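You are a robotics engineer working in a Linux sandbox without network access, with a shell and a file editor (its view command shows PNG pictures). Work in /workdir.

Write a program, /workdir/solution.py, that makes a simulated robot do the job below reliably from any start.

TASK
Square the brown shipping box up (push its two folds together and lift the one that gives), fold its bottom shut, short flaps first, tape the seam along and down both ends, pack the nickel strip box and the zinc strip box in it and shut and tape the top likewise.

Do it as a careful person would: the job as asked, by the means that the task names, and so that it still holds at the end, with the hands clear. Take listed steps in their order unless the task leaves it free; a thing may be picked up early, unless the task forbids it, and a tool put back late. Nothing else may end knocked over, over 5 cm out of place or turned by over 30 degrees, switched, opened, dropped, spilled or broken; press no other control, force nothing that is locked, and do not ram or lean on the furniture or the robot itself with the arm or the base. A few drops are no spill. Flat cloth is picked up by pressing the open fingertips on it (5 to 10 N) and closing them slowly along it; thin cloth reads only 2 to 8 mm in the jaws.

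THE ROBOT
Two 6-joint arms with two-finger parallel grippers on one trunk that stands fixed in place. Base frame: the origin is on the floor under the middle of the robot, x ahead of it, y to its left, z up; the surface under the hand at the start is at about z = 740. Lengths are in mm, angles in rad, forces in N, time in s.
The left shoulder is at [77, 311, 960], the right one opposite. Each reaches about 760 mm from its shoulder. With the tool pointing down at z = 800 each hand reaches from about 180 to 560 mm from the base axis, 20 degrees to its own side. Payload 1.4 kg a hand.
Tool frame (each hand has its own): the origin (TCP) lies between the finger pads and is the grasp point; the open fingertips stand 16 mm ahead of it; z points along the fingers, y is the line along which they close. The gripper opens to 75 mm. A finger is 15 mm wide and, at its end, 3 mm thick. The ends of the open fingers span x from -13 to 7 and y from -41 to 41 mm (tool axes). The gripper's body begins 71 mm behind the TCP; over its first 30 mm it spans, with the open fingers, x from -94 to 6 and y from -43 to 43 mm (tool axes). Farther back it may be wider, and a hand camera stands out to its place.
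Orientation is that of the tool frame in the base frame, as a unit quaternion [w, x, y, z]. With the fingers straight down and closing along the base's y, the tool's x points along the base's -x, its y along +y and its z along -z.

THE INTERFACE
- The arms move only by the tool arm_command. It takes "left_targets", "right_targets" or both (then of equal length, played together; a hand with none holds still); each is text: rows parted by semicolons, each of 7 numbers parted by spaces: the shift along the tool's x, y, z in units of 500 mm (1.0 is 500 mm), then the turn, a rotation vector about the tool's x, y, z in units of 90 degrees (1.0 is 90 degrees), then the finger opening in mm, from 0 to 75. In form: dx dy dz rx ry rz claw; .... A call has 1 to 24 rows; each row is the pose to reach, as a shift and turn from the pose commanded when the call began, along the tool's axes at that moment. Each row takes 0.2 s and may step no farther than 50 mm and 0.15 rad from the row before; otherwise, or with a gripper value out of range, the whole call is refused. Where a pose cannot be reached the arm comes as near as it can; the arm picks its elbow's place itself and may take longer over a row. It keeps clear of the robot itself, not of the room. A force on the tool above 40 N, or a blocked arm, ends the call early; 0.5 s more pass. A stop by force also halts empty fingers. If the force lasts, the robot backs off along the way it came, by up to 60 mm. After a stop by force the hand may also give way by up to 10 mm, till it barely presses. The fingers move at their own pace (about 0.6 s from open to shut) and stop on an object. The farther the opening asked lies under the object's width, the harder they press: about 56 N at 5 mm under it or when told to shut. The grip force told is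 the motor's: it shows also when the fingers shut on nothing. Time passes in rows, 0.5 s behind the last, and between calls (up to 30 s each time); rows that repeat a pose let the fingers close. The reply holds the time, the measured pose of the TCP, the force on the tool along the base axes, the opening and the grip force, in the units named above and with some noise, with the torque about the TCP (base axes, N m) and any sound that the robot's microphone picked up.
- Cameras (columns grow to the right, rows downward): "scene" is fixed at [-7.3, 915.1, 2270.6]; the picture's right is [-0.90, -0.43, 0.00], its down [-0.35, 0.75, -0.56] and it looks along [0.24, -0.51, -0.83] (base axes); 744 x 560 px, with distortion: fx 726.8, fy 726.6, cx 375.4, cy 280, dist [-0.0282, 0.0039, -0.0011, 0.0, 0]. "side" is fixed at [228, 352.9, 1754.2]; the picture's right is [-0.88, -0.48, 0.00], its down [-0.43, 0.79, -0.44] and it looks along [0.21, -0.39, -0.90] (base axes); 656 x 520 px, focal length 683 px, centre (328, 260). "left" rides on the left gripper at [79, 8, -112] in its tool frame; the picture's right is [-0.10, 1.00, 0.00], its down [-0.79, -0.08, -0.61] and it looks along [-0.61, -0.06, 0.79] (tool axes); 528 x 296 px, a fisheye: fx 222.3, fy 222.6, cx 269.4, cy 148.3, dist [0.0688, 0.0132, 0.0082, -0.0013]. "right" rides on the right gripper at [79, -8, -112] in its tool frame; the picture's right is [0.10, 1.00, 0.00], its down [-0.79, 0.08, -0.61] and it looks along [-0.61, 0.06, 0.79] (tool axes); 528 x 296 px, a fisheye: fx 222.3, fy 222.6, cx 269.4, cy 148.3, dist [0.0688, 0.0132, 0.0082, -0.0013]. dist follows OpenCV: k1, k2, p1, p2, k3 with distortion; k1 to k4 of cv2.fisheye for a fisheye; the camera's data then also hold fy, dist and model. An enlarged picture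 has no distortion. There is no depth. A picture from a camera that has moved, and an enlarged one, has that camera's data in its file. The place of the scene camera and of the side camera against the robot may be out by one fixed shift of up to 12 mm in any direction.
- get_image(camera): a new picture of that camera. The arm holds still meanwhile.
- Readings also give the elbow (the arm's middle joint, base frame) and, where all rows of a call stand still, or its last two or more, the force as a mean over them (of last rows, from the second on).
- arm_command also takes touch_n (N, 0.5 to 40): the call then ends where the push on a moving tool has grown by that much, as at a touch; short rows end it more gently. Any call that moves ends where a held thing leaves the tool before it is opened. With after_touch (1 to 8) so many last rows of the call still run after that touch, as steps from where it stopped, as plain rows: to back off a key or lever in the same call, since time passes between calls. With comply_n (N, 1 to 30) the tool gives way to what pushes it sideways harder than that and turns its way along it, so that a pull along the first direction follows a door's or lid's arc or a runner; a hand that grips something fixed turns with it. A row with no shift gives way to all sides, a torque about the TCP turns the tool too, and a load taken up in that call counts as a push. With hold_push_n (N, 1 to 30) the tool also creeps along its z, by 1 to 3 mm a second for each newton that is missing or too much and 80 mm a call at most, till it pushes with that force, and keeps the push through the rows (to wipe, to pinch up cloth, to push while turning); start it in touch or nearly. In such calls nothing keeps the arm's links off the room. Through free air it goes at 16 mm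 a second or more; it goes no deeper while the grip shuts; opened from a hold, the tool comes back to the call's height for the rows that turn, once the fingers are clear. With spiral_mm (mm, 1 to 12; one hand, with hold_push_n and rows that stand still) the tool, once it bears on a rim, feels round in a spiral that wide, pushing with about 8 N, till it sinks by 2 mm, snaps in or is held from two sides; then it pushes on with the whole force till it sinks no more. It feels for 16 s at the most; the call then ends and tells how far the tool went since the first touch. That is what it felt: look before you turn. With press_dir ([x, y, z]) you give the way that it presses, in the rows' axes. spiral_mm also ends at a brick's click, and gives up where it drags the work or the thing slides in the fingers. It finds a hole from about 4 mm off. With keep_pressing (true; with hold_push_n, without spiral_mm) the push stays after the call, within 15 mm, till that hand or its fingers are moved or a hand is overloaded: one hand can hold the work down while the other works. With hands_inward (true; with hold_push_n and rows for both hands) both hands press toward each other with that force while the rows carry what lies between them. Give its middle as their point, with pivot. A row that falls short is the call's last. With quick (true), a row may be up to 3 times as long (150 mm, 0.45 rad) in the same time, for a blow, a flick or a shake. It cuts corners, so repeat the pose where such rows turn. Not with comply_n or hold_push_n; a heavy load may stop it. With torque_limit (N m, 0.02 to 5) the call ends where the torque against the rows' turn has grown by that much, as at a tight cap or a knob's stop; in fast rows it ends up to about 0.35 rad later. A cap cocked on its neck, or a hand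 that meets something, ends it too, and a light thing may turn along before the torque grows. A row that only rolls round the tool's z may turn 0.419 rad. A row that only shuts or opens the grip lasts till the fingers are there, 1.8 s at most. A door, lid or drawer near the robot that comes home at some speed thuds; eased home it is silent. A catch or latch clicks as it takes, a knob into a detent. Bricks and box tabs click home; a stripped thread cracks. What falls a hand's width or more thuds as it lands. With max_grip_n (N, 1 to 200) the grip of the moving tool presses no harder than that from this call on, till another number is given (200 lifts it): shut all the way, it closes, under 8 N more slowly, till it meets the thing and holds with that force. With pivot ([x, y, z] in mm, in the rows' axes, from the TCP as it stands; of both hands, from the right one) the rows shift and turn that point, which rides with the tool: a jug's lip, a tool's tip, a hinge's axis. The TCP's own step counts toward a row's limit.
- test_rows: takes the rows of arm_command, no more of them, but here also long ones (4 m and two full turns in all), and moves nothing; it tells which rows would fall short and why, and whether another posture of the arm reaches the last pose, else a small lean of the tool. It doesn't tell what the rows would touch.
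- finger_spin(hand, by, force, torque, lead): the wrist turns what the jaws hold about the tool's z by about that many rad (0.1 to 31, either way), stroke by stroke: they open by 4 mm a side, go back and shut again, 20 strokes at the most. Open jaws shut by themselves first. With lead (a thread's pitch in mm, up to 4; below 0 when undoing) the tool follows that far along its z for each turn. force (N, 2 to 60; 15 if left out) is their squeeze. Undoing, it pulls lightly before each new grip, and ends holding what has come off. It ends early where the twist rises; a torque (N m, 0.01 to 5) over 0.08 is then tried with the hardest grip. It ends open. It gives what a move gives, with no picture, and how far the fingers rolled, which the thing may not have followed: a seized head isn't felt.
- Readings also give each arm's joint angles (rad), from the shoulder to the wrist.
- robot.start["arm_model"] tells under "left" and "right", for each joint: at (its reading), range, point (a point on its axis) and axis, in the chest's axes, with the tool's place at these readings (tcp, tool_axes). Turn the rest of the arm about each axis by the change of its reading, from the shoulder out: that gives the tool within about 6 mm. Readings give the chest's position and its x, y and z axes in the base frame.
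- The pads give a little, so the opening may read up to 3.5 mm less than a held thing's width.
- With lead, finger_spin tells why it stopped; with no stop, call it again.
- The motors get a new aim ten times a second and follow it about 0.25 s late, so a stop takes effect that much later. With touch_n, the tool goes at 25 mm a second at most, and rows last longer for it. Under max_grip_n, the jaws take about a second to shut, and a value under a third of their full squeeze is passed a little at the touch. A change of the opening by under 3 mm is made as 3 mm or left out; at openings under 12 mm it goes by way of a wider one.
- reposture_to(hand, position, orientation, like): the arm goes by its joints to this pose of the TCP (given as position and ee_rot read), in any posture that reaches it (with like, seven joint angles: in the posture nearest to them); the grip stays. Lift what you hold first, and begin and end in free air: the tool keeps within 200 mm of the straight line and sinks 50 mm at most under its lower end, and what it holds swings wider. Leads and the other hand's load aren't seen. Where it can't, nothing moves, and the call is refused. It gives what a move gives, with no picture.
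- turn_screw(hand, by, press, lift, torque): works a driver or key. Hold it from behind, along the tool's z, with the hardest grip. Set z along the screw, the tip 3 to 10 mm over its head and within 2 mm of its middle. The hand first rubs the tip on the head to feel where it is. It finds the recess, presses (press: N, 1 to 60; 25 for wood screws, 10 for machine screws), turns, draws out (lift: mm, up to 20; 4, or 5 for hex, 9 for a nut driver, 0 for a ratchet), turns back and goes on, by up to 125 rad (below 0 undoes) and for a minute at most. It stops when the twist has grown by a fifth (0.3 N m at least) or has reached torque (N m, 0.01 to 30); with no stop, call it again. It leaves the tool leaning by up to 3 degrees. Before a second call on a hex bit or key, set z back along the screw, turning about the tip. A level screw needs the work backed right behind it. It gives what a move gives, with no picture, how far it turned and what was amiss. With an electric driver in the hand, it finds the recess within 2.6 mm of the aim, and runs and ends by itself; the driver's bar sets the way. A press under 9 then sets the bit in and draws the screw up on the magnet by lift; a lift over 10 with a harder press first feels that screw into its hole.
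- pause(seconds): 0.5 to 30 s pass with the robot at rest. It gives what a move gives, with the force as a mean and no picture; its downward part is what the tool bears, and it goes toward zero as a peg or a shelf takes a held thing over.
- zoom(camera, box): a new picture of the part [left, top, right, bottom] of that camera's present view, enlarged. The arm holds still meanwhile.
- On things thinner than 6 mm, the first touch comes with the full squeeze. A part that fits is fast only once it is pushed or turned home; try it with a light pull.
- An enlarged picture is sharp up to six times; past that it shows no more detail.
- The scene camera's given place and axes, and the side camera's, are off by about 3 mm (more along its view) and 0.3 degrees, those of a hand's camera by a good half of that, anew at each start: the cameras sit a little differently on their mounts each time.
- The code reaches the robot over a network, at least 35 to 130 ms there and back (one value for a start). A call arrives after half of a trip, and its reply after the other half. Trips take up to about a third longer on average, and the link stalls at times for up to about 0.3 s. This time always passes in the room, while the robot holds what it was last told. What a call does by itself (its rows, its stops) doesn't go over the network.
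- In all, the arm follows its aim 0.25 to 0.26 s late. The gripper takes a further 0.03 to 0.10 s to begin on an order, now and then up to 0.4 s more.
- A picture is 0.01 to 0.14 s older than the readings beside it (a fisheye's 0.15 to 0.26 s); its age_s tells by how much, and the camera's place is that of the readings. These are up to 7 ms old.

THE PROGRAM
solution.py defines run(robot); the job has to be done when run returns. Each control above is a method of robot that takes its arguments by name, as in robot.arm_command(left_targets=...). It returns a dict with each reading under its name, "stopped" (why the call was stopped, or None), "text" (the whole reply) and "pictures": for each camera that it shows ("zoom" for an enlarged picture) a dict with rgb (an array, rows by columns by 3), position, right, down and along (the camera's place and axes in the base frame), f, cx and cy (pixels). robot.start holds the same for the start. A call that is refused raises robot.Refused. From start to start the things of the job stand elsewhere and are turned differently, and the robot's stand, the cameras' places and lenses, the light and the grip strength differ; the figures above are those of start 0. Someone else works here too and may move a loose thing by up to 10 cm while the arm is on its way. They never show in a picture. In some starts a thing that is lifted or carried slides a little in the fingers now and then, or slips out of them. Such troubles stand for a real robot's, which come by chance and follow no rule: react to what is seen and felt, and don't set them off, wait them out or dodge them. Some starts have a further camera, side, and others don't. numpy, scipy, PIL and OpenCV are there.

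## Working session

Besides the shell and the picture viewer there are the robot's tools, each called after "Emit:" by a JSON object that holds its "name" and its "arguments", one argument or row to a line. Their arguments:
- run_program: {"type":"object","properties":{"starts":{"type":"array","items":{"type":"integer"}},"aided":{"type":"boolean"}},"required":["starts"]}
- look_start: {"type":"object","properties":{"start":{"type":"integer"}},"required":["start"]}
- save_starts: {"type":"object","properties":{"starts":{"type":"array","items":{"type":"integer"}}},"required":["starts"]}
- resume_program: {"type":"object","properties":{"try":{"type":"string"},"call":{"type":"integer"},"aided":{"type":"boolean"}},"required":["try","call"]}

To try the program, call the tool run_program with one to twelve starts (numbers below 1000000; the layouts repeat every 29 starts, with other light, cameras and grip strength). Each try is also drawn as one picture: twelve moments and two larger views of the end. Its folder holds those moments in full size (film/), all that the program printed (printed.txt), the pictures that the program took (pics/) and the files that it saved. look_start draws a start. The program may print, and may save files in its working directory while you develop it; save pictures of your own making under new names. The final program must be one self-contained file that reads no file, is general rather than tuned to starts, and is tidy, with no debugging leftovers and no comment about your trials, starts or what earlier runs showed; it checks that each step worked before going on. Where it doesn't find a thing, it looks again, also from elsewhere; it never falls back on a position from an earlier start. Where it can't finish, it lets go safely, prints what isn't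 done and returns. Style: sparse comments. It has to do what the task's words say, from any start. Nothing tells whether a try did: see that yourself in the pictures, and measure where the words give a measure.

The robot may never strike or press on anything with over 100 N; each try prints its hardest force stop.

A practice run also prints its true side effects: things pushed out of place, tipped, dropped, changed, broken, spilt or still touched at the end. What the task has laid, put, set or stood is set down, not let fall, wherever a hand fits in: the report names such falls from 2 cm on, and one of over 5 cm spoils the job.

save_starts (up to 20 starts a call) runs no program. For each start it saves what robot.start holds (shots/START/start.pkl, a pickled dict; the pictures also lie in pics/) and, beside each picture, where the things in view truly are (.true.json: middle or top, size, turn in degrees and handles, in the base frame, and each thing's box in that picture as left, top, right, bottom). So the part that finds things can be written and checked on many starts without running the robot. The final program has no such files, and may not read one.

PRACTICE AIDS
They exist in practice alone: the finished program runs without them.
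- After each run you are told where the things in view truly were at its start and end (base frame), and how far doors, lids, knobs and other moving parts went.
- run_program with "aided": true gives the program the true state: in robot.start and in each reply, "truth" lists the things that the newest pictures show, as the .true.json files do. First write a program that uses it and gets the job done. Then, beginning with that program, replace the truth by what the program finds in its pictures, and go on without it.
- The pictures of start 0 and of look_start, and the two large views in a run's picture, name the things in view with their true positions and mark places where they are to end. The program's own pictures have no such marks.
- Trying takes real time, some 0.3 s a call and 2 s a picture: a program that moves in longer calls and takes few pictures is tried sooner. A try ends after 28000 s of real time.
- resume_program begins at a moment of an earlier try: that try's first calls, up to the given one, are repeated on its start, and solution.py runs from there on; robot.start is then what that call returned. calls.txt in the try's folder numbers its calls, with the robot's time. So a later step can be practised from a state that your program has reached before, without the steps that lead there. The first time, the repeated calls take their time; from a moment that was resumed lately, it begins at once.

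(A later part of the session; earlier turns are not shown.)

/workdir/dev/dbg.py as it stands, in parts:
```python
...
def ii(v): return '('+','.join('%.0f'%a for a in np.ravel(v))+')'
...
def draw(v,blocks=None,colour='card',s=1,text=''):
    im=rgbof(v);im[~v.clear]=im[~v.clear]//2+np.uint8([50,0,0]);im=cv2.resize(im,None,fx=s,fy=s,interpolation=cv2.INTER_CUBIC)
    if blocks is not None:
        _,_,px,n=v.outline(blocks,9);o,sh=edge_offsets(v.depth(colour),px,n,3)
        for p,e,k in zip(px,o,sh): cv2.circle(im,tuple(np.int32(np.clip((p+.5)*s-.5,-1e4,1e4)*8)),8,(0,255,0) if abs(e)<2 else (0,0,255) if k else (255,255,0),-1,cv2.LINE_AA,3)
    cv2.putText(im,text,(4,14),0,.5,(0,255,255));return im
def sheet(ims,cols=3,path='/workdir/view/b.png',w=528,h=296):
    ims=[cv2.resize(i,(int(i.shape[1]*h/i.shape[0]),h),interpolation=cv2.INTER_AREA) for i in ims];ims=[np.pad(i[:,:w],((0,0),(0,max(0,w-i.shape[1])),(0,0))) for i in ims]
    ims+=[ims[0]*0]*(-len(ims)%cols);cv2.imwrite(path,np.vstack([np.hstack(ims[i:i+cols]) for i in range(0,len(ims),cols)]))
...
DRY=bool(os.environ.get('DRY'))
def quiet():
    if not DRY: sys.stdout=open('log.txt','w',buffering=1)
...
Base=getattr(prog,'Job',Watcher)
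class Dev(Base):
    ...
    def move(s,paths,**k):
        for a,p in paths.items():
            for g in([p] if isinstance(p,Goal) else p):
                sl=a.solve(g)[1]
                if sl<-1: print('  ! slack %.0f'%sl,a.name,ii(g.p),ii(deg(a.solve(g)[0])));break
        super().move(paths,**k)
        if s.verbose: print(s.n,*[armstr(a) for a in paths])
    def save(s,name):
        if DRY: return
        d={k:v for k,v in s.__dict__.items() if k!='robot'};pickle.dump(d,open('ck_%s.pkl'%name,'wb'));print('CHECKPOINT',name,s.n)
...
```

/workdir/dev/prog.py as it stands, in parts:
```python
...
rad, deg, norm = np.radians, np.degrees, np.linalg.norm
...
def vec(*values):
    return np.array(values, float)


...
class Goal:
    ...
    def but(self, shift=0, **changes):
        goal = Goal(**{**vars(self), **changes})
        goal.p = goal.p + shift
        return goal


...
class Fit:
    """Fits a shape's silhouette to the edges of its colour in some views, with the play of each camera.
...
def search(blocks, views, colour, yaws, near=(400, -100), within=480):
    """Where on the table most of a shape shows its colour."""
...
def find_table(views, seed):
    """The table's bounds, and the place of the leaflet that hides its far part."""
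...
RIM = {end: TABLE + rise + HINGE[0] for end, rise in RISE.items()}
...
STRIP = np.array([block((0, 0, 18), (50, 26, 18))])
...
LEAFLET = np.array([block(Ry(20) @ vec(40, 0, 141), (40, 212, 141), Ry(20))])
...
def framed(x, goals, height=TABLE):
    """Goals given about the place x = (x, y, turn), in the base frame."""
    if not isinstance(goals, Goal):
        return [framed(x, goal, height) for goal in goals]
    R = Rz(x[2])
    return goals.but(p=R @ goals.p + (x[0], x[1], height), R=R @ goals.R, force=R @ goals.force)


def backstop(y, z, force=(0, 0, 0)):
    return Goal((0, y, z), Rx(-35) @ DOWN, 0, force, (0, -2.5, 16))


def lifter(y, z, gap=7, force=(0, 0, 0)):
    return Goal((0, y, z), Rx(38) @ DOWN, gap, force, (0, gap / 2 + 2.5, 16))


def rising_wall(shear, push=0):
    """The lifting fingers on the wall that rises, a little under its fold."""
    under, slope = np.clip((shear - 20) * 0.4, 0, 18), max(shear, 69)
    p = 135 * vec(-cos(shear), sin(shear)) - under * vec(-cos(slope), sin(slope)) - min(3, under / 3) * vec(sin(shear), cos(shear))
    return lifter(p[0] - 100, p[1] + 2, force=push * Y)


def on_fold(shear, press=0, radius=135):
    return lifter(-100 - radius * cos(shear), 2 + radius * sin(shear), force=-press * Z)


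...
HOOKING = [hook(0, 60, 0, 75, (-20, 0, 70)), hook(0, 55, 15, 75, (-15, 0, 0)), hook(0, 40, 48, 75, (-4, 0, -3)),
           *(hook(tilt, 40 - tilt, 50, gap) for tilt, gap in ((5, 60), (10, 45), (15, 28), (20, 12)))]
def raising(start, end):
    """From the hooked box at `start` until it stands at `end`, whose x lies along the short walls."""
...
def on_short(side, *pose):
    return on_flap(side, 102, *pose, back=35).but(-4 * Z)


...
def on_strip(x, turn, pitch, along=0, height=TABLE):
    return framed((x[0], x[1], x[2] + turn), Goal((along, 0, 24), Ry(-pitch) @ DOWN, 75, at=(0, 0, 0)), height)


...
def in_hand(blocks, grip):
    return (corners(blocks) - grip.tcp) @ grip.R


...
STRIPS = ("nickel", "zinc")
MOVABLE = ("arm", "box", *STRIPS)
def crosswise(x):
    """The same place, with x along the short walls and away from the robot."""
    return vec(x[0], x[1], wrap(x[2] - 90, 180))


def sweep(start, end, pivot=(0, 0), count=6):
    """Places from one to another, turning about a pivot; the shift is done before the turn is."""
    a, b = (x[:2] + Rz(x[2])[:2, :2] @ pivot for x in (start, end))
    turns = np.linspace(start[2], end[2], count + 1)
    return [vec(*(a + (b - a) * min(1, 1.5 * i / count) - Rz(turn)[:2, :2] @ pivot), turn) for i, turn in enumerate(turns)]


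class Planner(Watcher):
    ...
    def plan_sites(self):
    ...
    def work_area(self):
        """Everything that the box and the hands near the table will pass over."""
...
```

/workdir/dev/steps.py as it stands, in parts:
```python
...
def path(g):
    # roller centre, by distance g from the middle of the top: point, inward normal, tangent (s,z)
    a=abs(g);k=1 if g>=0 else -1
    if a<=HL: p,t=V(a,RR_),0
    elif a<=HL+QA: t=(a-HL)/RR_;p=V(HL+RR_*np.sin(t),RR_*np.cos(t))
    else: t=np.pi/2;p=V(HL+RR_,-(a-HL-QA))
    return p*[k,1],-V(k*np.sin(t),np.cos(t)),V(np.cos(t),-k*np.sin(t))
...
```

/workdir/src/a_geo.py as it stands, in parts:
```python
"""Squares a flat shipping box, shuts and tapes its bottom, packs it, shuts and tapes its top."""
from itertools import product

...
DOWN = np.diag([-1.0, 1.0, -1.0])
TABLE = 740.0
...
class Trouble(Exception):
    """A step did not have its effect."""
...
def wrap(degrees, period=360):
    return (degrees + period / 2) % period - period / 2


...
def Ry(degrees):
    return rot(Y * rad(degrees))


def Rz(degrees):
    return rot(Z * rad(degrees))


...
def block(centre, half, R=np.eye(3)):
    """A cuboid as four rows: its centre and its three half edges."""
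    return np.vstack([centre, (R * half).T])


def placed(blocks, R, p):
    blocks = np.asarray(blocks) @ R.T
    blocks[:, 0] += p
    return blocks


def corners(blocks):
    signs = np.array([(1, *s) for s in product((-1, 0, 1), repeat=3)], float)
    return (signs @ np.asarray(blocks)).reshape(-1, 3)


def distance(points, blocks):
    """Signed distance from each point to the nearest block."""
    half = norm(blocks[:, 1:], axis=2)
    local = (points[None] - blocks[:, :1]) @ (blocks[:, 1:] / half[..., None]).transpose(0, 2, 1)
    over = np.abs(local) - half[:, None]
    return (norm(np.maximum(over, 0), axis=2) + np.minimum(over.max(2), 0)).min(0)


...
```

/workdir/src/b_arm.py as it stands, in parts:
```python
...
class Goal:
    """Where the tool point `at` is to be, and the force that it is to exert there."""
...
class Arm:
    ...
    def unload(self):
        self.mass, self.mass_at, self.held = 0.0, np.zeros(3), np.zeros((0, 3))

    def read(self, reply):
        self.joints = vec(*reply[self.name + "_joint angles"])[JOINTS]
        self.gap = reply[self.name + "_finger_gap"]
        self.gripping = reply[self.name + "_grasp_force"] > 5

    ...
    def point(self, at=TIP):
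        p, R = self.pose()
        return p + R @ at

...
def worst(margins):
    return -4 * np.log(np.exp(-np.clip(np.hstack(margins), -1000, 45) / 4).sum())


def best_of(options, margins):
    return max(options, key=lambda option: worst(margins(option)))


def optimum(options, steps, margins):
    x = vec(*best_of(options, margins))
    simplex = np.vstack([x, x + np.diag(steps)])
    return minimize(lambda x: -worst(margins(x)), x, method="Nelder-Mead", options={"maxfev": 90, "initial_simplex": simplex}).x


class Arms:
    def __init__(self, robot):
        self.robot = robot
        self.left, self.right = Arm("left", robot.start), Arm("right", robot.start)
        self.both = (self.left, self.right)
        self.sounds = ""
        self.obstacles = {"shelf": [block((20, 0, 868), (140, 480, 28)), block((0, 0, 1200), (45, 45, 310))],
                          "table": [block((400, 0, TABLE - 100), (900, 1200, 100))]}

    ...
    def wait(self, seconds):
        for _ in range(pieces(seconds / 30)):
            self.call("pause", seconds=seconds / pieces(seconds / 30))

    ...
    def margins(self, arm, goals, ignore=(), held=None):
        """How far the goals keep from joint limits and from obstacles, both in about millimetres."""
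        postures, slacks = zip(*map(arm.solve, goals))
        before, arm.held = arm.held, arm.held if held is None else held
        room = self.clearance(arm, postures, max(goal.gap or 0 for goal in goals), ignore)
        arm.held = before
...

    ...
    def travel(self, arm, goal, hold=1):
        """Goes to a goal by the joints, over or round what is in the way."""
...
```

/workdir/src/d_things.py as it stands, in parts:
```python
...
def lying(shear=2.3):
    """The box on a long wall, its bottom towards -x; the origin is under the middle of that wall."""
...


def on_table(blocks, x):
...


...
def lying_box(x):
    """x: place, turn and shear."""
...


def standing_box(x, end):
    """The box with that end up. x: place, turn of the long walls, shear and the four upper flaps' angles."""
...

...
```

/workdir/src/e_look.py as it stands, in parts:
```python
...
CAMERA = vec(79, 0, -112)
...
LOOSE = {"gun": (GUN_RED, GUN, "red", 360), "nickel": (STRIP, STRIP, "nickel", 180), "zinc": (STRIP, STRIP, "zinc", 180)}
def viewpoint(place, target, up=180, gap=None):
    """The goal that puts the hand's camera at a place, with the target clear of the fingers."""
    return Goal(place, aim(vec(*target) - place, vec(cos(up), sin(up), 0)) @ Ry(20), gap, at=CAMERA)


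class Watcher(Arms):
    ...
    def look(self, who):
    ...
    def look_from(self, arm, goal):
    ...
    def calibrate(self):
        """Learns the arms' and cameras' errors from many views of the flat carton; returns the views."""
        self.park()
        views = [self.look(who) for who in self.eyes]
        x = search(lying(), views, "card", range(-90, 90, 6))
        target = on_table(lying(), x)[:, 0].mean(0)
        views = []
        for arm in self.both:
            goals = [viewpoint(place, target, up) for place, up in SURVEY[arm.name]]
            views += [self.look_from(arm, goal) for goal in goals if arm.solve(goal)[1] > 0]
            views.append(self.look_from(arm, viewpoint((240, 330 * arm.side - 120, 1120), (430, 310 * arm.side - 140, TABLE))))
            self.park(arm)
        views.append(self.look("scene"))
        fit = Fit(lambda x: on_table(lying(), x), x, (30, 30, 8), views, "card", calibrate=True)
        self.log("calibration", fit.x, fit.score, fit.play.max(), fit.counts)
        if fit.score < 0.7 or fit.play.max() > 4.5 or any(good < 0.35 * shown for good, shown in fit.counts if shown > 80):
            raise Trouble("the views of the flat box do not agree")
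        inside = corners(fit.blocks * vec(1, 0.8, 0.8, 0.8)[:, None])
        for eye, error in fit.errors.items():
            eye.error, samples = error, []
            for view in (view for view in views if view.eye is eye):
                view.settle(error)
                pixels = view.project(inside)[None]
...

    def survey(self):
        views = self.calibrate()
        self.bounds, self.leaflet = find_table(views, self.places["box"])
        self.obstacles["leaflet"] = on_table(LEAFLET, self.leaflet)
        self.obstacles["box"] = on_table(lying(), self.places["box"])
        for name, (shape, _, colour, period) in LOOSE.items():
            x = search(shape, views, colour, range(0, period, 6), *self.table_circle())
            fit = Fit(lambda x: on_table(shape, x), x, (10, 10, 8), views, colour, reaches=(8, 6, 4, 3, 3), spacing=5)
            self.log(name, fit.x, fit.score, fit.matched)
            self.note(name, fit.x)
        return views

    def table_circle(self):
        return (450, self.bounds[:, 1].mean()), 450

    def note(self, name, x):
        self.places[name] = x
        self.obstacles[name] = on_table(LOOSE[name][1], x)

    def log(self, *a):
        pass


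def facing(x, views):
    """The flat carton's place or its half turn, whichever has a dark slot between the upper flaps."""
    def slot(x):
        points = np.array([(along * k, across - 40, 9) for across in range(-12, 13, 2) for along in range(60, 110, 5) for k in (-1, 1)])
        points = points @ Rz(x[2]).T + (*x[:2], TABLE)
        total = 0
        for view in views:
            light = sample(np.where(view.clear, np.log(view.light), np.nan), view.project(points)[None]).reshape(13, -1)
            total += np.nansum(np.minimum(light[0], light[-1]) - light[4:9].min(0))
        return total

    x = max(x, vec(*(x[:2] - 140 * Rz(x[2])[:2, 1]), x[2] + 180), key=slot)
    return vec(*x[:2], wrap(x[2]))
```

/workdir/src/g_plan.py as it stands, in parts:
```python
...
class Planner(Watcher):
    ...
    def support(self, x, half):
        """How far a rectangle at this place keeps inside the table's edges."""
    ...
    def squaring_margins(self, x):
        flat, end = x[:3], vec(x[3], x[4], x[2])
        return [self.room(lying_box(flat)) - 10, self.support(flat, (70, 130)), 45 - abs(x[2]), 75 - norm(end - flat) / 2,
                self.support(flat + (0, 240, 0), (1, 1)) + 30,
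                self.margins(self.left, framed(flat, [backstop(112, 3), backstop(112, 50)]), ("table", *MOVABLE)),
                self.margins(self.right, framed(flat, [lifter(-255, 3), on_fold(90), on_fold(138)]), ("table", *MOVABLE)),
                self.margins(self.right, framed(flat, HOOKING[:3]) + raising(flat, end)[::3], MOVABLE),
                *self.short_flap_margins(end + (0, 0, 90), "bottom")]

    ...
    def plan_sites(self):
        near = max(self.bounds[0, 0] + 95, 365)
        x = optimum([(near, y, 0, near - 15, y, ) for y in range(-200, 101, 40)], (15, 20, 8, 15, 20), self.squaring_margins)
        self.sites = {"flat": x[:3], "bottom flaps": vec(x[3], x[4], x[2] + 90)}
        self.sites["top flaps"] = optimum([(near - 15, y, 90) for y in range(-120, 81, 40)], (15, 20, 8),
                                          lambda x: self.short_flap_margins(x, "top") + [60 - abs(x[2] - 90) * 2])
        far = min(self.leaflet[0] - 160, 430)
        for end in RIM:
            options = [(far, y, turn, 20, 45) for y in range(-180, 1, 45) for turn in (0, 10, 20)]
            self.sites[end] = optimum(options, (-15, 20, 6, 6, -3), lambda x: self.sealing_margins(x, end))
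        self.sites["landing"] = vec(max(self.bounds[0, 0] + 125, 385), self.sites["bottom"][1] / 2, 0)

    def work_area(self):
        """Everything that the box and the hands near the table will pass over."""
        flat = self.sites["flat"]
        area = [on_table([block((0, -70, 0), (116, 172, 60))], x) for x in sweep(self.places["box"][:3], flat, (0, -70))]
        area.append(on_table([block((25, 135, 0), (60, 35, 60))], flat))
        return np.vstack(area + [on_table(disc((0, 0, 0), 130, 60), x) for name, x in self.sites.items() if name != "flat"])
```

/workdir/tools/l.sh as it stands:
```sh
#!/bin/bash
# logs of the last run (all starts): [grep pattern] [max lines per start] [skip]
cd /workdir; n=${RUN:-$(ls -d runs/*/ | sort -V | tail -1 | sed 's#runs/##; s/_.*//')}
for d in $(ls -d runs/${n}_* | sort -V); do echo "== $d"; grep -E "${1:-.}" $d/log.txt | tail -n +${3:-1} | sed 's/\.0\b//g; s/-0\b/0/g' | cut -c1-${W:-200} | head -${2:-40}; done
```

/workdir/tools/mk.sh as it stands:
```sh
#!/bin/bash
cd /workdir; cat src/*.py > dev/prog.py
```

```bash
cd /workdir; python3 - <<'E'
s=open('src/b_arm.py').read()
i=s.index('def optimum(');j=s.index('class Arms:')
s=s[:i]+'''def optimum(options, steps, margins):
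    """The best that a local search finds from the three best options."""
    def cost(x):
        return -worst(margins(vec(*x)))

    results = [minimize(cost, x, method="Nelder-Mead", options={"maxfev": 120, "initial_simplex": np.vstack([x, x + np.diag(steps)])})
               for x in sorted(options, key=cost)[:3]]
    return min(results, key=lambda result: result.fun).x


'''+s[j:]
open('src/b_arm.py','w').write(s)
s=open('src/g_plan.py').read()
s=s.replace("[(near, y, 0, near - 15, y, ) for y in range(-200, 101, 40)]","[(near, y, 0, near - 15, y / 2 - 50) for y in range(-180, 121, 30)]")
s=s.replace("75 - norm(end - flat) / 2,\n                self.support(flat + (0, 240, 0), (1, 1)) + 30,","90 - norm(end - flat) / 2,\n                self.support(flat + (0, 200, 0), (1, 1)) + 30,")
s=s.replace("lifter(-255, 3)","lifter(-251, 3)")
s=s.replace("block((25, 135, 0), (60, 35, 60))","block((45, 150, 0), (60, 50, 60))")
s=s.replace("for y in range(-180, 1, 45) for turn in (0, 10, 20)]","for y, turn in ((-180, 0), (-140, 0), (-120, 10), (-90, 15), (-60, 20), (0, 20))]")
open('src/g_plan.py','w').write(s)
E
tools/mk.sh; python3 tools/plan.py 19 1 2 4 6 18 27 & python3 tools/plan.py 12 8 5 11 22 23 28 > /tmp/o; wait; cat /tmp/o
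```

```text
19 (362,24,-0) (287,-45) 21#0.0 | (350,-80,90) 55#3.5 | (374,-148,-0,28,45) 22#3.7 | (361,-57,29,44,40) 4#3.12 | (14,-60) 13s
1 (373,95,6) (310,-24) 21#7.5 | (350,-80,90) 55#3.5 | (384,-151,0,31,47) 25#3.5 | (390,28,21,8,43) 9#3.5 | (-40,-60) 12s
2 (384,11,-5) (342,-84) 28#7.5 | (350,-80,90) 53#1.0 | (391,-160,-1,32,47) 25#6.0 | (440,-186,0,30,42) 14#3.12 | (-52,19) 12s
4 (382,43,3) (297,-38) 28#7.5 | (350,-80,90) 55#3.5 | (389,-156,-1,32,47) 26#6.0 | (396,-56,16,16,41) 9#3.12 | (-12,-59) 12s
6 (393,13,-8) (383,-107) 23#7.5 | (392,-101,88) 47#1.0 | (406,-179,-4,34,47) 24#6.0 | (440,-186,0,30,42) 14#3.12 | (-60,70) 12s
18 (380,20,-2) (297,-53) 30#7.5 | (350,-80,90) 55#3.5 | (397,-174,-4,32,46) 26#6.0 | (405,-76,14,17,42) 12#3.12 | (33,-30) 12s
27 (389,-45,-9) (306,-70) 31#7.5 | (350,-80,90) 55#3.5 | (391,-160,-1,32,47) 25#6.0 | (430,-138,4,18,44) 15#3.12 | (-20,5) 12s
12 (379,59,3) (301,-36) 26#7.5 | (350,-80,90) 55#3.5 | (391,-160,-1,32,47) 25#6.0 | (440,-189,0,30,42) 13#3.12 | (40,-55) 13s
8 (383,57,6) (298,-31) 26#7.5 | (350,-80,90) 55#3.5 | (385,-152,-0,31,47) 26#3.5 | (394,-105,17,40,40) 12#3.12 | (-27,-26) 13s
5 (382,-74,-10) (346,-96) 31#7.5 | (350,-80,90) 55#3.5 | (394,-175,-4,31,46) 25#3.5 | (398,-65,16,18,41) 9#3.12 | (-24,-29) 12s
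11 (384,-101,-10) (342,-94) 31#7.5 | (350,-80,90) 55#3.5 | (391,-160,-1,32,47) 25#6.0 | (440,-186,0,30,42) 14#3.12 | (-19,-38) 12s
22 (410,-41,-10) (392,-128) 25#7.5 | (398,-101,88) 47#1.0 | (413,-191,-6,34,47) 24#6.0 | (440,-186,0,30,42) 14#3.12 | (-7,-45) 12s
23 (386,-69,-5) (301,-60) 32#7.5 | (350,-80,90) 55#3.5 | (391,-160,-1,32,47) 25#6.0 | (435,-148,3,19,43) 16#3.0 | (22,-35) 13s
28 (382,-35,-12) (349,-105) 30#7.5 | (350,-80,90) 55#3.5 | (391,-160,-1,32,47) 25#6.0 | (440,-186,0,30,42) 14#3.12 | (-60,-27) 12s
```

```bash
cd /workdir; python3 - <<'E'
s=open('src/e_look.py').read()
s=s.replace("@ Ry(20), gap, at=CAMERA)","@ Ry(24), gap, at=CAMERA)")
s=s.replace("Fit(lambda x: on_table(lying(), x), x, (30, 30, 8)","Fit(lying_box, x, (30, 30, 8)").replace("on_table(lying(), x)[:, 0].mean(0)","lying_box(x)[:, 0].mean(0)")
i=s.index('    def survey(');j=s.index('def facing(')
s=s[:i]+'''    def survey(self):
        views = self.calibrate()
        self.bounds, self.leaflet = find_table(views, self.places["box"])
        self.obstacles["leaflet"] = on_table(LEAFLET, self.leaflet)
        self.obstacles["box"] = lying_box(self.places["box"])
        for name in LOOSE:
            self.note(name, self.fit_loose(name, views).x)

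    def note(self, name, x):
        self.places[name] = x
        self.obstacles[name] = on_table(LOOSE[name][1], x)

    def gaze(self, arm, target, offsets):
        """A view of the target from the best of some offsets; their y is towards the arm's side."""
        goals = [viewpoint(target + vec(x, y * arm.side, z), target, 180 - turn * arm.side)
                 for x, y, z in offsets for turn in (0, 30, 60, -30)]
        return self.look_from(arm, best_of(goals, lambda goal: np.minimum(self.margins(arm, [goal]), 35)))

    def fit_loose(self, name, views, x=None):
        shape, _, colour, period = LOOSE[name]
        if x is None:
            x = search(shape, views, colour, range(0, period, 6), (450, self.bounds[:, 1].mean()), 450)
        fit = Fit(lambda x: on_table(shape, x), x, (10, 10, 8), views, colour, reaches=(12, 8, 6, 4, 3, 3), spacing=5)
        fit.good = fit.score > 0.55 and fit.matched > 25
        self.log(name, fit.x, fit.score, fit.matched)
        return fit

    def find_loose(self, name):
        """Looks at the gun or a strip box from above; if it isn't there, looks for it from farther off."""
        arm = self.right if name == "gun" else self.left
        for height in (260, 380, 330):
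            x = self.places[name]
            offsets = [(dx, dy, height) for dx in (-70, -140, 0, -210) for dy in (0, 80)]
            views = [self.gaze(arm, vec(x[0], x[1], TABLE + 25), offsets), self.look("scene")]
            fit = self.fit_loose(name, views, x)
            if not fit.good:
                fit = self.fit_loose(name, views)
            self.note(name, fit.x)
            if fit.good and norm(fit.x[:2] - x[:2]) < 60:
                return fit.x
        raise Trouble("the %s was not found" % name)

    def fit_box(self, shape, x, spread, views):
        fit = Fit(shape, x, spread, views, "card")
        fit.good = fit.score > 0.65 and fit.matched > 60
        self.log("box", fit.x, fit.score, fit.matched, fit.play)
        return fit

    def find_box(self, shape, x, spread, arms=None):
        """Looks at the box from both sides; if it isn't as expected, searches and looks again from higher up."""
        self.obstacles["box"] = shape(x)
        for height in (1120, 1170):
            target = corners(shape(x)).mean(0)
            offsets = [(dx, dy, height - target[2]) for dx in (-130, -190, -70) for dy in (190, 250)]
            views = [self.gaze(arm, target, offsets) for arm in arms or self.both] + [self.look("scene")]
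            fit = self.fit_box(shape, x, spread, views)
            if not fit.good:
                blocks = placed(shape(np.r_[0, 0, 0, x[3:]]), np.eye(3), -TABLE * Z)
                x = np.r_[search(blocks, views, "card", x[2] + np.arange(-48, 49, 6), x[:2], 200), x[3:]]
                fit = self.fit_box(shape, x, spread, views)
            if fit.good:
                self.places["box"], self.obstacles["box"], self.box_shape = fit.x, fit.blocks, shape
                return fit.x
        raise Trouble("the box was not found as it should be")

    def confirm_box(self, *arms):
        """A last look before touching the box, to see that it is still where it was."""
        x = self.places["box"]
        fit = Fit(lambda y: self.box_shape(np.r_[y, x[3:]]), x[:3], (4, 4, 2), [self.look(who) for who in (*arms, "scene")],
                  "card", reaches=(10, 6, 4, 3))
        self.log("confirm", fit.x - x[:3], fit.score, fit.counts)
        if fit.score < 0.45 or norm(fit.x[:2] - x[:2]) > 9:
            raise Trouble("the box has been moved")

    def log(self, *a):
        pass


'''+s[j:]
open('src/e_look.py','w').write(s)
E
cat > src/h_job.py <<'E'
# ---------------------------------------------------------------- the job

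STRIP_MASS, GUN_MASS = 0.15, 0.45


def apart(a, b):
    return norm(a[:2] - b[:2]), abs(wrap(a[2] - b[2], 180))


class Job(Planner):
    def find_lying(self, x, shear, doubt=0.3):
        return self.find_box(lying_box, np.r_[x[:3], shear], (15, 15, 6, doubt))

    def find_standing(self, x, end, short=0, long=0, arms=None):
        x = np.r_[x[:3], 90, long, short, long, short]
        return self.find_box(lambda y: standing_box(y, end), x, (15, 15, 6, 3, 8, 8, 8, 8), arms)

    def take_strip(self, name, margins):
        """Picks a strip box up with the grip that suits the way it is to go; returns that grip."""
        arm, x = self.left, self.find_loose(name)
        options = product((0, 180), (0, 10, -10, 20, -18, 30))
        choice = best_of(options, lambda o: [*self.strip_margins(name, x, *o), *margins(*o), 40 - abs(o[1]) / 2])
        self.travel(arm, on_strip(x, *choice).but(70 * Z), hold=2)
        fit = self.fit_loose(name, [self.look(arm)], x)
        if not fit.good or norm(fit.x[:2] - x[:2]) > 12:
            raise Trouble("the %s strip box has been moved" % name)
        goal = on_strip(fit.x, *choice)
        self.move({arm: [goal.but(35 * Z), goal]}, step=15)
        self.grip(arm, 0)
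        self.check_grip(arm, 45, 57)
        arm.mass, arm.held = STRIP_MASS, in_hand(STRIP, on_strip((0, 0, 0), *choice, height=0))
        del self.obstacles[name]
        self.move({arm: arm.goal.but(50 * Z)}, step=15)
        self.check_grip(arm, 45, 57)
        return choice

    def strip_margins(self, name, x, turn, pitch):
        goal = on_strip(x, turn, pitch)
        return [self.margins(self.left, [goal, goal.but(70 * Z)], ("arm", "table", "box", name)) + 15]

    def check_grip(self, arm, least, most):
        if not least < arm.gap < most:
            raise Trouble("the %s hand does not hold what it should" % arm.name)

    def set_down(self, arm, goal, least, most, gap=75):
        self.move({arm: [goal.but(20 * Z, gap=0), goal.but(-1.5 * Z, gap=0)]}, step=12, hold=2)
        self.check_grip(arm, least, most)
        arm.unload()
        self.move({arm: arm.goal.but()})
        self.grip(arm, gap)

    def stow(self, name, area):
        """Moves a strip box out of the work area."""
        def room(spot):
            blocks = on_table(STRIP, spot)
            return [distance(corners(blocks), area).min() + 15, self.room(blocks, ("arm", "box", "shelf", name)) - 15,
                    self.support(spot, (50, 26)) + 10]

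        def margins(spot, pitch=0):
            return [*room(spot), max(self.strip_margins(name, spot, turn, pitch)[0].min() for turn in (0, 180))]

        spots = [vec(*spot) for spot in product(range(210, 600, 25), np.arange(self.bounds[1, 1] - 40, -60, -25), (0, 90))]
        spots = sorted(spots, key=lambda spot: -worst(room(spot)))[:60]
        _, pitch = self.take_strip(name, lambda turn, pitch: [])
        spot = best_of(spots, lambda spot: margins(spot) + margins(spot, pitch))
        turn = best_of((0, 180), lambda turn: self.strip_margins(name, spot, turn, pitch))
        self.log("stow", name, spot, pitch, [np.min(m) for m in margins(spot)])
        goal = on_strip(spot, turn, pitch)
        self.travel(self.left, goal.but(55 * Z, gap=0))
        self.set_down(self.left, goal, 45, 57)
        self.note(name, spot)
        self.move({self.left: self.left.goal.but(70 * Z)})

    def clear_table(self):
        area = self.work_area()
        for name in sorted(STRIPS, key=lambda name: -self.places[name][1]):
            x = self.places[name]
            reach = max(self.strip_margins(name, x, turn, 0)[0].min() for turn in (0, 180))
            if distance(corners(self.obstacles[name]), area).min() < 8 or reach < 25:
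                self.stow(name, area)

    def drag(self, x):
        """Slides the flat box to its site under the open fingertips."""
        arm, places = self.right, sweep(x[:3], self.sites["flat"], (0, -70))

        def way(option):
            spot, turn, pitch = option
            R = Rz(turn - (places[0][2] + places[-1][2]) / 2) @ Ry(-pitch) @ DOWN
            return [framed(place, Goal((*spot, 9), R, 75, -7 * Z, (0, 0, 16))) for place in places]

        options = product(((0, -70), (-30, -110)), (0, 30, -30), (0, 15, 30))
        goals = way(best_of(options, lambda o: np.minimum(self.margins(arm, way(o)[::3], ("arm", "table", "box")), 30)))
        self.travel(arm, goals[0].but(60 * Z, force=0 * Z), hold=2)
        self.confirm_box(self.left)
        self.move({arm: [goals[0].but(force=0 * Z), goals[0]]}, step=15, hold=2)
        self.move({arm: goals}, step=12, turn=0.07, hold=3)
        self.move({arm: [arm.goal.but(force=0 * Z), arm.goal.but(60 * Z, force=0 * Z)]})

    def place_flat(self):
        x = self.places["box"]
        for _ in range(5):
            x = self.find_lying(x, 2.3)
            shift, turn = apart(x, self.sites["flat"])
            if shift < 10 and turn < 4:
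                return x
            self.clear_table()
            self.drag(x)
            x = self.sites["flat"]
        raise Trouble("the flat box does not follow the fingers")

    def pop(self, x):
        """Pushes the two folds together and lifts the one that gives; returns where the box is then."""
        left, right = self.both
        for arm, goal in ((left, backstop(111, 50)), (right, lifter(-251, 50, 0))):
            self.travel(arm, framed(x, goal), hold=2)
        self.confirm_box(left, right)

        def go(a=None, b=None, **options):
            self.move({arm: framed(x, goals) for arm, goals in ((left, a), (right, b)) if goals}, **options)

        def local(arm):
            return Rz(-x[2]) @ (arm.point(arm.goal.at) - (x[0], x[1], TABLE))

        go(backstop(111, 3, (0, 0, -2)), lifter(-251, 3, 0, (0, 0, -2)), step=15, hold=2)
        floor, stop = local(right)[2], local(left)[1]
        go(b=[lifter(-249, floor + 5, 0), lifter(-216, floor + 4, 0)], step=5)
        fold = local(right)[1]
        go(b=lifter(fold - 6, 16, 0))
        self.grip(right, 7)
        go(b=lifter(fold - 2, 5, force=(0, 0, -2)), step=5, hold=2)
        go(backstop(111, 3, (0, -6, -2)), lifter(fold, 5, force=(0, 8, 0)))
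        go(b=lifter(fold, 33, force=(0, 8, 0)), step=5)
        go(backstop(111, 3, (0, -18, -2)), lifter(fold, 33, force=(0, 18, -1.8)), hold=2)
        self.log("pop", floor, stop, fold, local(left), local(right))
        if local(right)[1] > fold + 20 or local(right)[2] < 20:
            raise Trouble("the fold did not rise")
        x = np.r_[x[:2] + Rz(x[2])[:2, 1] * (fold + 235), x[2]]
        go(framed((0, -fold - 235, 0), backstop(111, 3, (0, -4, -2)), 0), rising_wall(20, 4), step=8)
        return x

    def raise_wall(self, x, shear):
        """With the left fingertip behind the box, takes the wall past upright so that it springs back square."""
        left, right = self.both
        self.move({right: framed(x, [rising_wall(angle) for angle in range(int(shear) + 5, 91, 5)])})
        self.move({left: [left.goal.but(Rz(x[2]) @ shift, force=0 * Z) for shift in (vec(0, 25, 35), vec(0, 130, 130))]})
        self.move({right: framed(x, on_fold(90, 4))}, hold=2)
        self.move({right: framed(x, [on_fold(a, 4) if a < 112 else on_fold(a, 0, 132) for a in range(95, 141, 5)])}, hold=3)
        self.wait(5)
        self.move({right: framed(x, [*(on_fold(a) for a in range(135, 109, -5)), on_fold(100, 0, 160), on_fold(90, 0, 190)])})

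    def trim_square(self, x):
        """Rocks the box by its upper fold until it stands square."""
        goal = 90 + np.clip((90 - x[3]) * 1.2, -25, 25)
        self.travel(self.right, framed(x, on_fold(x[3], 0, 175)), hold=2)
        self.confirm_box(self.left)
        self.move({self.right: framed(x, [on_fold(x[3], 0, 150), on_fold(x[3], 4)])}, step=8, hold=2)
        self.move({self.right: framed(x, [on_fold(a, 4) for a in np.linspace(x[3], goal, 6)])}, step=8, hold=4)
        self.move({self.right: framed(x, [on_fold((goal + 90) / 2, 0, 150), on_fold(90, 0, 190)])}, step=8)

    def square_up(self):
        x = self.pop(self.place_flat())
        self.raise_wall(x, 20)
        for _ in range(5):
            x = self.find_lying(x, 90, 12)
            if abs(x[3] - 90) < 2.5:
                return
            self.trim_square(x)
        raise Trouble("the box does not stay square")

    def stand_up(self):
        arm, x, site = self.right, self.places["box"], self.sites["bottom flaps"]
        self.travel(arm, framed(x, HOOKING[0]), hold=2)
        self.confirm_box(self.left, arm)
        self.move({arm: framed(x, HOOKING[1:3])}, step=15)
        self.move({arm: framed(x, HOOKING[3:])}, step=10)
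        self.grip(arm, 0)
        self.check_grip(arm, 0.5, 8)
        *carry, down, away = raising(x[:3], crosswise(site))
        self.move({arm: carry}, step=20)
        self.move({arm: down}, step=5, hold=2)
        self.grip(arm, 40)
        self.move({arm: away})
        self.find_standing(site, "bottom")

    def shift_box(self, x, site, end):
        """Takes the standing box by a long flap and turns it to a site."""
        def way(option):
            arm, side, facing_, turn, pitch = option
            grip = Goal((0, 72 * side, 25), Rz(facing_) @ Ry(-pitch) @ DOWN, 50, at=(0, 0, 0))
            return [framed(place, grip, RIM[end]) for place in sweep(x[:3], vec(site[0], site[1], turn))]

        def margins(option):
            goals = way(option)
            return [self.margins(option[0], goals[::2] + [goals[0].but(70 * Z), goals[-1].but(70 * Z)], MOVABLE),
                    60 - abs(option[3] - x[2]) / 4 - abs(option[4]) / 2]

        nearest = x[2] + wrap(site[2] - x[2], 180)
        turns = {nearest, nearest - 180 * np.sign(nearest - x[2])} if abs(nearest - x[2]) > 60 else {nearest}
        option = best_of(product(self.both, (-1, 1), (0, 180), turns, (0, 15, 30, -12)), margins)
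        self.log("shift", option[0].name, option[1:], np.min(margins(option)[0]))
        arm, goals = option[0], way(option)
        self.travel(arm, goals[0].but(70 * Z), hold=2)
        self.confirm_box(*self.both)
        self.move({arm: goals[0]}, step=20, hold=2)
        self.grip(arm, 0)
        self.check_grip(arm, 0.5, 8)
        self.move({arm: [goal.but(10 * Z, gap=0) for goal in goals] + [goals[-1].but(-Z, gap=0)]}, step=15, hold=2)
        self.grip(arm, 40)
        self.move({arm: arm.goal.but(70 * Z)})

    def place_standing(self, site, end, short):
        x = self.places["box"]
        for _ in range(4):
            x = self.find_standing(x, end, short)
            shift, turn = apart(x, site)
            if shift < 8 and turn < 4:
                return x
            self.shift_box(x, site, end)
            x = site
        raise Trouble("the box does not follow the hand")

    def fold_short(self, end):
        """Bends both short flaps far in, so that they spring back no farther than to nearly shut."""
        frame = crosswise(self.places["box"])

        def go(poses, **options):
            self.move({arm: framed(frame, [on_short(arm.side, *p) for p in poses], RIM[end]) for arm in self.both}, **options)

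        for arm in self.both:
            self.travel(arm, framed(frame, on_short(arm.side, 95, -35, 35), RIM[end]), hold=2)
        self.confirm_box(*self.both)
        go([(66, -25, 35), (62, -10, 35)], step=15)
        go([(60, 0, 35), (60, 15, 35, 2), (60, 30, 35, 3), (60, 45, 35, 3.5), (60, 60, 35, 4)], step=8)
        go([(56, 75, 30, 4), (56, 90, 30, 4), (52, 105, 22, 5), (52, 123, 22, 5), (52, 140, 22, 5)], step=8)
        self.log("short", *[Rz(-frame[2]) @ (arm.point() - (*frame[:2], RIM[end])) for arm in self.both])
        self.wait(60)
        go([(52, angle, 25) for angle in (120, 100, 80, 60, 30)] + [(100, 0, 25)], step=15)


E
tools/mk.sh; cat >> dev/dbg.py <<'E'
def tbox(s):
    T=s.truth;g=lambda n:('%.0f'%T['box '+n]['now']) if 'box '+n in T and 'now' in T['box '+n] else '-'
    b=T.get('box',{})
    return 'T front%s yaw %s tilt %s shear %s B %s T %s'%(ii(b.get('centre',[])),b.get('yaw'),b.get('tilt'),g('left wall'),'/'.join(g(k+' bottom flap') for k in('left','right','front','back')),'/'.join(g(k+' top flap') for k in('left','right','front','back')))
def _fb(s,*a,**k):
    try: return Base.find_box(s,*a,**k)
    finally: print('    ',tbox(s))
def _fit(s,shape,x,spread,views):
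    f=Base.fit_box(s,shape,x,spread,views)
    if not DRY: sheet([draw(v,f.blocks,text='%d %.2f'%(s.n,f.score)) for v in views],3,'fit_%04d_%d.jpg'%(s.n,f.good))
    return f
Dev.find_box=_fb;Dev.fit_box=_fit
def stages(j,*steps):
    for name,f in steps:
        try: f()
        except Trouble as e: print('TROUBLE',name,e,tbox(j));j.save('fail');return False
        j.save(name)
    return True
E
python3 - <<'E'
s=open('/workdir/src/h_job.py').read()
s=s.replace('''return self.find_box(lambda y: standing_box(y, end), x,''','''return self.find_box(partial(standing_box, end=end), x,''')
open('/workdir/src/h_job.py','w').write(s)
s=open('/workdir/src/a_geo.py').read()
s=s.replace("from itertools","from functools import partial\nfrom itertools")
open('/workdir/src/a_geo.py','w').write(s)
E
tools/mk.sh; cat > solution.py <<'E'
import sys;sys.path.insert(0,'/workdir/dev')
from dbg import *
def run(robot):
    quiet();j=Dev(robot)
    stages(j,('survey',lambda:(j.survey(),j.plan_sites(),print({k:ii(v) for k,v in j.sites.items()}))),('flat',j.place_flat),('square',j.square_up),('stand',j.stand_up),('short',lambda:j.fold_short('bottom')),('turn',lambda:j.place_standing(j.sites['bottom'],'bottom',80)))
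E
```

```text
(no output)
```

Emit:
{"name": "run_program", "arguments": {
  "starts": [1,3],
  "aided": true
}}

```text
start 1: the program ran to its end; ended at 212 s after 122 calls; force stops 0; side effects: none; picture: runs/069_start1/film.png
truly, at the start (base frame, mm): brown shipping box middle [293.0, -8.0, 742.0], turned -67.0 degrees; nickel strip box middle [236.0, 174.0, 758.0], turned -59.0 degrees; brown shipping box inside top [257.0, -24.0, 813.0], turned -67.0 degrees; zinc strip box middle [372.0, 180.0, 758.0], turned -52.0 degrees; brown shipping box left wall middle [282.0, 19.0, 748.0], turned to 2.0 degrees (shut 90.0, open 0.0); brown shipping box left bottom flap middle [210.0, -11.0, 748.0], turned to 0.0 degrees (shut 90.0, open 0.0); brown shipping box front bottom flap middle [219.0, -40.0, 742.0], turned to 0.0 degrees (shut 90.0, open 0.0); brown shipping box back wall middle [349.0, -137.0, 751.0], turned to 178.0 degrees (shut 90.0, open 0.0); brown shipping box back bottom flap middle [274.0, -169.0, 751.0], turned to 0.0 degrees (shut 90.0, open 0.0); brown shipping box left top flap middle [353.0, 50.0, 748.0], turned to 0.0 degrees (shut 90.0, open 0.0); brown shipping box front top flap middle [368.0, 24.0, 742.0], turned to 0.0 degrees (shut 90.0, open 0.0); brown shipping box right wall middle [361.0, -165.0, 744.0], turned to 2.0 degrees (shut 90.0, open 0.0); brown shipping box right bottom flap middle [289.0, -195.0, 744.0], turned to -0.0 degrees (shut 90.0, open 0.0); brown shipping box back top flap middle [423.0, -105.0, 751.0], turned to 0.0 degrees (shut 90.0, open 0.0); brown shipping box right top flap middle [432.0, -134.0, 744.0], turned to -0.0 degrees (shut 90.0, open 0.0); red tape gun middle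 [375.0, -344.0, 769.0], turned 6.0 degrees
truly, at the end (base frame, mm): nickel strip box middle [302.0, 234.0, 758.0], turned 0.0 degrees; brown shipping box inside top [332.0, 76.0, 813.0], turned -75.0 degrees; zinc strip box middle [533.0, 236.0, 758.0], turned 90.0 degrees; brown shipping box back wall middle [407.0, -48.0, 751.0], turned to 178.0 degrees (shut 90.0, open 0.0); brown shipping box left wall middle [362.0, 116.0, 748.0], turned to 2.0 degrees (shut 90.0, open 0.0); brown shipping box front top flap middle [448.0, 109.0, 742.0], turned to 0.1 degrees (shut 90.0, open 0.0); brown shipping box back top flap middle [485.0, -26.0, 751.0], turned to 0.0 degrees (shut 90.0, open 0.0); brown shipping box right wall middle [415.0, -77.0, 744.0], turned to 2.0 degrees (shut 90.0, open 0.0); brown shipping box left top flap middle [436.0, 137.0, 748.0], turned to 0.0 degrees (shut 90.0, open 0.0); brown shipping box front bottom flap middle [291.0, 65.0, 742.0], turned to 0.0 degrees (shut 90.0, open 0.0); brown shipping box back bottom flap middle [329.0, -70.0, 751.0], turned to 0.0 degrees (shut 90.0, open 0.0); brown shipping box left bottom flap middle [287.0, 95.0, 748.0], turned to 0.0 degrees (shut 90.0, open 0.0); brown shipping box right top flap middle [490.0, -56.0, 744.0], turned to -0.0 degrees (shut 90.0, open 0.0); brown shipping box right bottom flap middle [340.0, -98.0, 744.0], turned to -0.0 degrees (shut 90.0, open 0.0); box leaflet middle [654.0, -86.0, 873.0], turned -92.0 degrees; red tape gun middle [375.0, -344.0, 769.0], turned 6.0 degrees
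truly, parts that move: brown shipping box left wall turns from 90 (shut) to 0 (open) degrees: 2 at the start, 2 to 2 on the way, 2 at the end; brown shipping box left bottom flap turns from 90 (shut) to 0 (open) degrees: 0 at the start, 0 to 0 on the way, 0 at the end; brown shipping box front bottom flap turns from 90 (shut) to 0 (open) degrees: 0 at the start, 0 to 0 on the way, 0 at the end; brown shipping box back wall turns from 90 (shut) to 0 (open) degrees: 178 at the start, 178 to 178 on the way, 178 at the end; brown shipping box back bottom flap turns from 90 (shut) to 0 (open) degrees: 0 at the start, 0 to 0 on the way, 0 at the end; brown shipping box left top flap turns from 90 (shut) to 0 (open) degrees: 0 at the start, 0 to 0 on the way, 0 at the end; brown shipping box front top flap turns from 90 (shut) to 0 (open) degrees: 0 at the start, 0 to 0.1 on the way, 0.1 at the end; brown shipping box right wall turns from 90 (shut) to 0 (open) degrees: 2 at the start, 2 to 2 on the way, 2 at the end

start 3: the program ran to its end; ended at 241 s after 129 calls; force stops 0; side effects: none; picture: runs/069_start3/film.png
truly, at the start (base frame, mm): brown shipping box middle [379.0, -132.0, 742.0], turned -3.0 degrees; nickel strip box middle [305.0, 58.0, 758.0], turned -115.0 degrees; brown shipping box inside top [377.0, -171.0, 813.0], turned -3.0 degrees; zinc strip box middle [501.0, 96.0, 758.0], turned 38.0 degrees; brown shipping box left bottom flap middle [345.0, -207.0, 748.0], turned to 0.0 degrees (shut 90.0, open 0.0); brown shipping box left wall middle [349.0, -130.0, 748.0], turned to 2.0 degrees (shut 90.0, open 0.0); brown shipping box front bottom flap middle [375.0, -213.0, 742.0], turned to 0.0 degrees (shut 90.0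, open 0.0); brown shipping box left top flap middle [353.0, -53.0, 748.0], turned to 0.0 degrees (shut 90.0, open 0.0); brown shipping box front top flap middle [383.0, -50.0, 742.0], turned to 0.0 degrees (shut 90.0, open 0.0); brown shipping box back wall middle [518.0, -139.0, 751.0], turned to 178.0 degrees (shut 90.0, open 0.0); brown shipping box back bottom flap middle [514.0, -220.0, 751.0], turned to 0.0 degrees (shut 90.0, open 0.0); brown shipping box back top flap middle [523.0, -57.0, 751.0], turned to 0.0 degrees (shut 90.0, open 0.0); brown shipping box right top flap middle [552.0, -63.0, 744.0], turned to -0.0 degrees (shut 90.0, open 0.0); box leaflet middle [733.0, -82.0, 873.0], turned -90.0 degrees; red tape gun middle [496.0, -489.0, 769.0], turned -3.0 degrees
truly, at the end (base frame, mm): brown shipping box middle [376.0, -73.0, 742.0], turned -87.0 degrees; nickel strip box middle [299.0, 148.0, 758.0], turned 180.0 degrees; brown shipping box inside top [336.0, -75.0, 813.0], turned -87.0 degrees; zinc strip box middle [471.0, 170.0, 758.0], turned 0.0 degrees; brown shipping box back wall middle [384.0, -213.0, 751.0], turned to 178.0 degrees (shut 90.0, open 0.0); brown shipping box back top flap middle [465.0, -208.0, 751.0], turned to 0.0 degrees (shut 90.0, open 0.0); brown shipping box left wall middle [374.0, -43.0, 748.0], turned to 2.0 degrees (shut 90.0, open 0.0); brown shipping box back bottom flap middle [303.0, -217.0, 750.0], turned to 0.4 degrees (shut 90.0, open 0.0); brown shipping box front top flap middle [457.0, -68.0, 742.0], turned to 0.1 degrees (shut 90.0, open 0.0); brown shipping box front bottom flap middle [295.0, -78.0, 742.0], turned to 0.1 degrees (shut 90.0, open 0.0); brown shipping box left top flap middle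 [451.0, -39.0, 748.0], turned to 0.0 degrees (shut 90.0, open 0.0); brown shipping box left bottom flap middle [297.0, -47.0, 748.0], turned to 0.0 degrees (shut 90.0, open 0.0); box leaflet middle [733.0, -82.0, 873.0], turned -90.0 degrees; red tape gun middle [496.0, -489.0, 769.0], turned -3.0 degrees
truly, parts that move: brown shipping box left bottom flap turns from 90 (shut) to 0 (open) degrees: 0 at the start, 0 to 0 on the way, 0 at the end; brown shipping box left wall turns from 90 (shut) to 0 (open) degrees: 2 at the start, 2 to 2 on the way, 2 at the end; brown shipping box front bottom flap turns from 90 (shut) to 0 (open) degrees: 0 at the start, 0 to 0.1 on the way, 0.1 at the end; brown shipping box left top flap turns from 90 (shut) to 0 (open) degrees: 0 at the start, 0 to 0 on the way, 0 at the end; brown shipping box front top flap turns from 90 (shut) to 0 (open) degrees: 0 at the start, 0 to 0.1 on the way, 0.1 at the end; brown shipping box back wall turns from 90 (shut) to 0 (open) degrees: 178 at the start, 178 to 178 on the way, 178 at the end; brown shipping box back bottom flap turns from 90 (shut) to 0 (open) degrees: 0 at the start, 0 to 0.4 on the way, 0.4 at the end; brown shipping box back top flap turns from 90 (shut) to 0 (open) degrees: 0 at the start, 0 to 0 on the way, 0 at the end
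```

```bash
cd /workdir; sed -i 's/self.log("calibration", fit.x, fit.score, fit.play.max(), fit.counts)/self.log("calibration", fit.x, fit.score, fit.play.max())/' src/e_look.py; W=150 tools/l.sh . 50
```

```text
== runs/069_start1
40 calibration (295.2,-11.3,23.3) 0.98 2.43 [[138 139] [167 167] [102 102] [178 180] [98 100] [115 115] [106 107] [114 114] [84 85] [135 144] [71 73] 
40 gun (377.6,-346.4,7.5) 0.96 636
40 nickel (237.1,170.8,120.8) 0.82 322
40 zinc (370.4,177,133.4) 0.53 152
{'flat': '(375,91,6)', 'bottom flaps': '(312,-28,96)', 'top flaps': '(350,-80,90)', 'bottom': '(388,-146,2,30,48)', 'top': '(392,-54,20,19,42)', 'land
CHECKPOINT survey 40
45 box (294.7,-14.1,23.5,2) 0.96 369 (1.3,1.9,1.5)
     T front(293,-8,742) yaw -67 tilt 0 shear 2 B 0/0/0/0 T 0/0/0/0
48 zinc (371.8,180.2,127.1) 0.84 111
50 zinc (373.1,178.1,127.6) 0.99 74
53 stow zinc (535,225,90) 0 [41.1 18.7 25 48.8]
62 nickel (235.4,170.7,120.7) 0.90 129
64 nickel (233.8,174.2,120.6) 0.95 60
67 stow nickel (285,225,0) -18 [23.5 159 49 40]
75 confirm (-1.2,2.2,0) 0.98 [[86 87] [96 99]]
83 box (372.6,83.5,15.9,2) 1.00 366 (1.7,2.5,1.1)
     T front(369,86,742) yaw -74 tilt 0 shear 2 B 0/0/0/0 T 0/0/0/0
86 confirm (0.6,0.3,0) 1.00 [[124 124] [101 101]]
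94 box (372.6,84.1,15.7,2) 1.00 364 (1.8,2.3,1)
     T front(369,86,742) yaw -74 tilt 0 shear 2 B 0/0/0/0 T 0/0/0/0
97 confirm (1,0.3,0.1) 1.00 [[124 124] [103 103]]
105 box (372.9,84.2,15.7,2) 1.00 364 (1.7,1.9,1.1)
     T front(369,86,742) yaw -74 tilt 0 shear 2 B 0/0/0/0 T 0/0/0/0
108 confirm (0.8,0.4,0) 1.00 [[124 124] [102 103]]
116 box (373.1,84.1,15.7,2.1) 1.00 364 (1.8,2.2,1.1)
     T front(369,86,742) yaw -74 tilt 0 shear 2 B 0/0/0/0 T 0/0/0/0
119 confirm (0.7,0.4,0.1) 1.00 [[124 124] [101 101]]
TROUBLE flat the flat box does not follow the fingers T front(369,86,742) yaw -74 tilt 0 shear 2 B 0/0/0/0 T 0/0/0/0
CHECKPOINT fail 122
== runs/069_start3
40 calibration (383.1,-133.1,87.2) 0.99 1.93 [[136 137] [132 134] [171 171] [104 104] [116 116] [129 131] [119 124] [117 118] [128 128] [155 156] [148
40 gun (500.3,-494.8,-3.1) 0.96 583
40 nickel (308.8,58.5,64.4) 0.91 549
40 zinc (504.4,96.7,38.9) 0.76 281
{'flat': '(386,-87,-10)', 'bottom flaps': '(347,-103,80)', 'top flaps': '(350,-80,90)', 'bottom': '(386,-158,0,33,47)', 'top': '(439,-197,-2,29,41)', 
CHECKPOINT survey 40
45 box (379.7,-134.7,87.4,2.4) 0.99 327 (0.9,1.6,0.5)
     T front(379,-132,742) yaw -3 tilt 0 shear 2 B 0/-/0/0 T 0/0/0/0
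48 zinc (505.3,97.3,38.3) 0.96 103
50 zinc (506.6,95,37.8) 1.00 69
53 stow zinc (485,160,0) 10 [41.2 76.2 24 46.6]
61 nickel (305.2,58.2,64.7) 0.98 94
63 nickel (309.4,58.9,64.7) 0.99 74
66 stow nickel (310,135,0) 0 [59.4 60 45 65]
74 confirm (0.3,0.7,0.3) 0.93 [[64 66] [68 76]]
83 box (373.1,-103.8,-16,2.3) 0.09 31 (0.9,1.1,0)
83 box (320.2,-84.3,48.5,2.3) 0.10 34 (0.7,0.7,0.2)
88 box (322.7,-84.4,49.8,2.3) 0.12 43 (1.1,0.6,0.8)
88 box (315.7,-106.4,72.3,2.4) 0.96 381 (1.2,1.6,0.3)
     T front(313,-104,742) yaw -18 tilt 0 shear 2 B 0/-/0/0 T 0/0/0/0
91 confirm (0.2,1.2,0.2) 0.93 [[149 151] [44 56]]
100 box (377.7,-76.1,-6.5,2.3) 0.06 22 (0.6,0.9,0.5)
100 box (303.6,-92.7,51.5,2.4) 0.95 314 (0.7,1.4,0.5)
     T front(302,-90,742) yaw -38 tilt 0 shear 2 B 0/-/0/0 T 0/0/0/0
103 confirm (0.5,0.5,0.1) 0.91 [[111 111] [34 49]]
111 box (376.4,-75.8,-1.7,2.3) 0.09 34 (0.5,0.9,0.7)
111 box (336.5,-79.9,29.6,2.4) 0.96 319 (0.3,1.4,0.6)
     T front(335,-77,742) yaw -60 tilt 0 shear 2 B 0/-/0/0 T 0/0/0/0
115 confirm (0.1,0.5,0.1) 0.93 [[74 74] [103 117]]
123 box (367.2,-82.4,11.4,2.3) 0.99 357 (0.9,1.4,0.8)
     T front(365,-78,742) yaw -78 tilt 0 shear 2 B 0/-/0/0 T 0/0/0/0
126 confirm (0.4,1.7,0) 0.98 [[144 144] [64 69]]
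TROUBLE flat the flat box does not follow the fingers T front(376,-73,742) yaw -87 tilt 0 shear 2 B 0/-/0/0 T 0/0/0/0
CHECKPOINT fail 129
```

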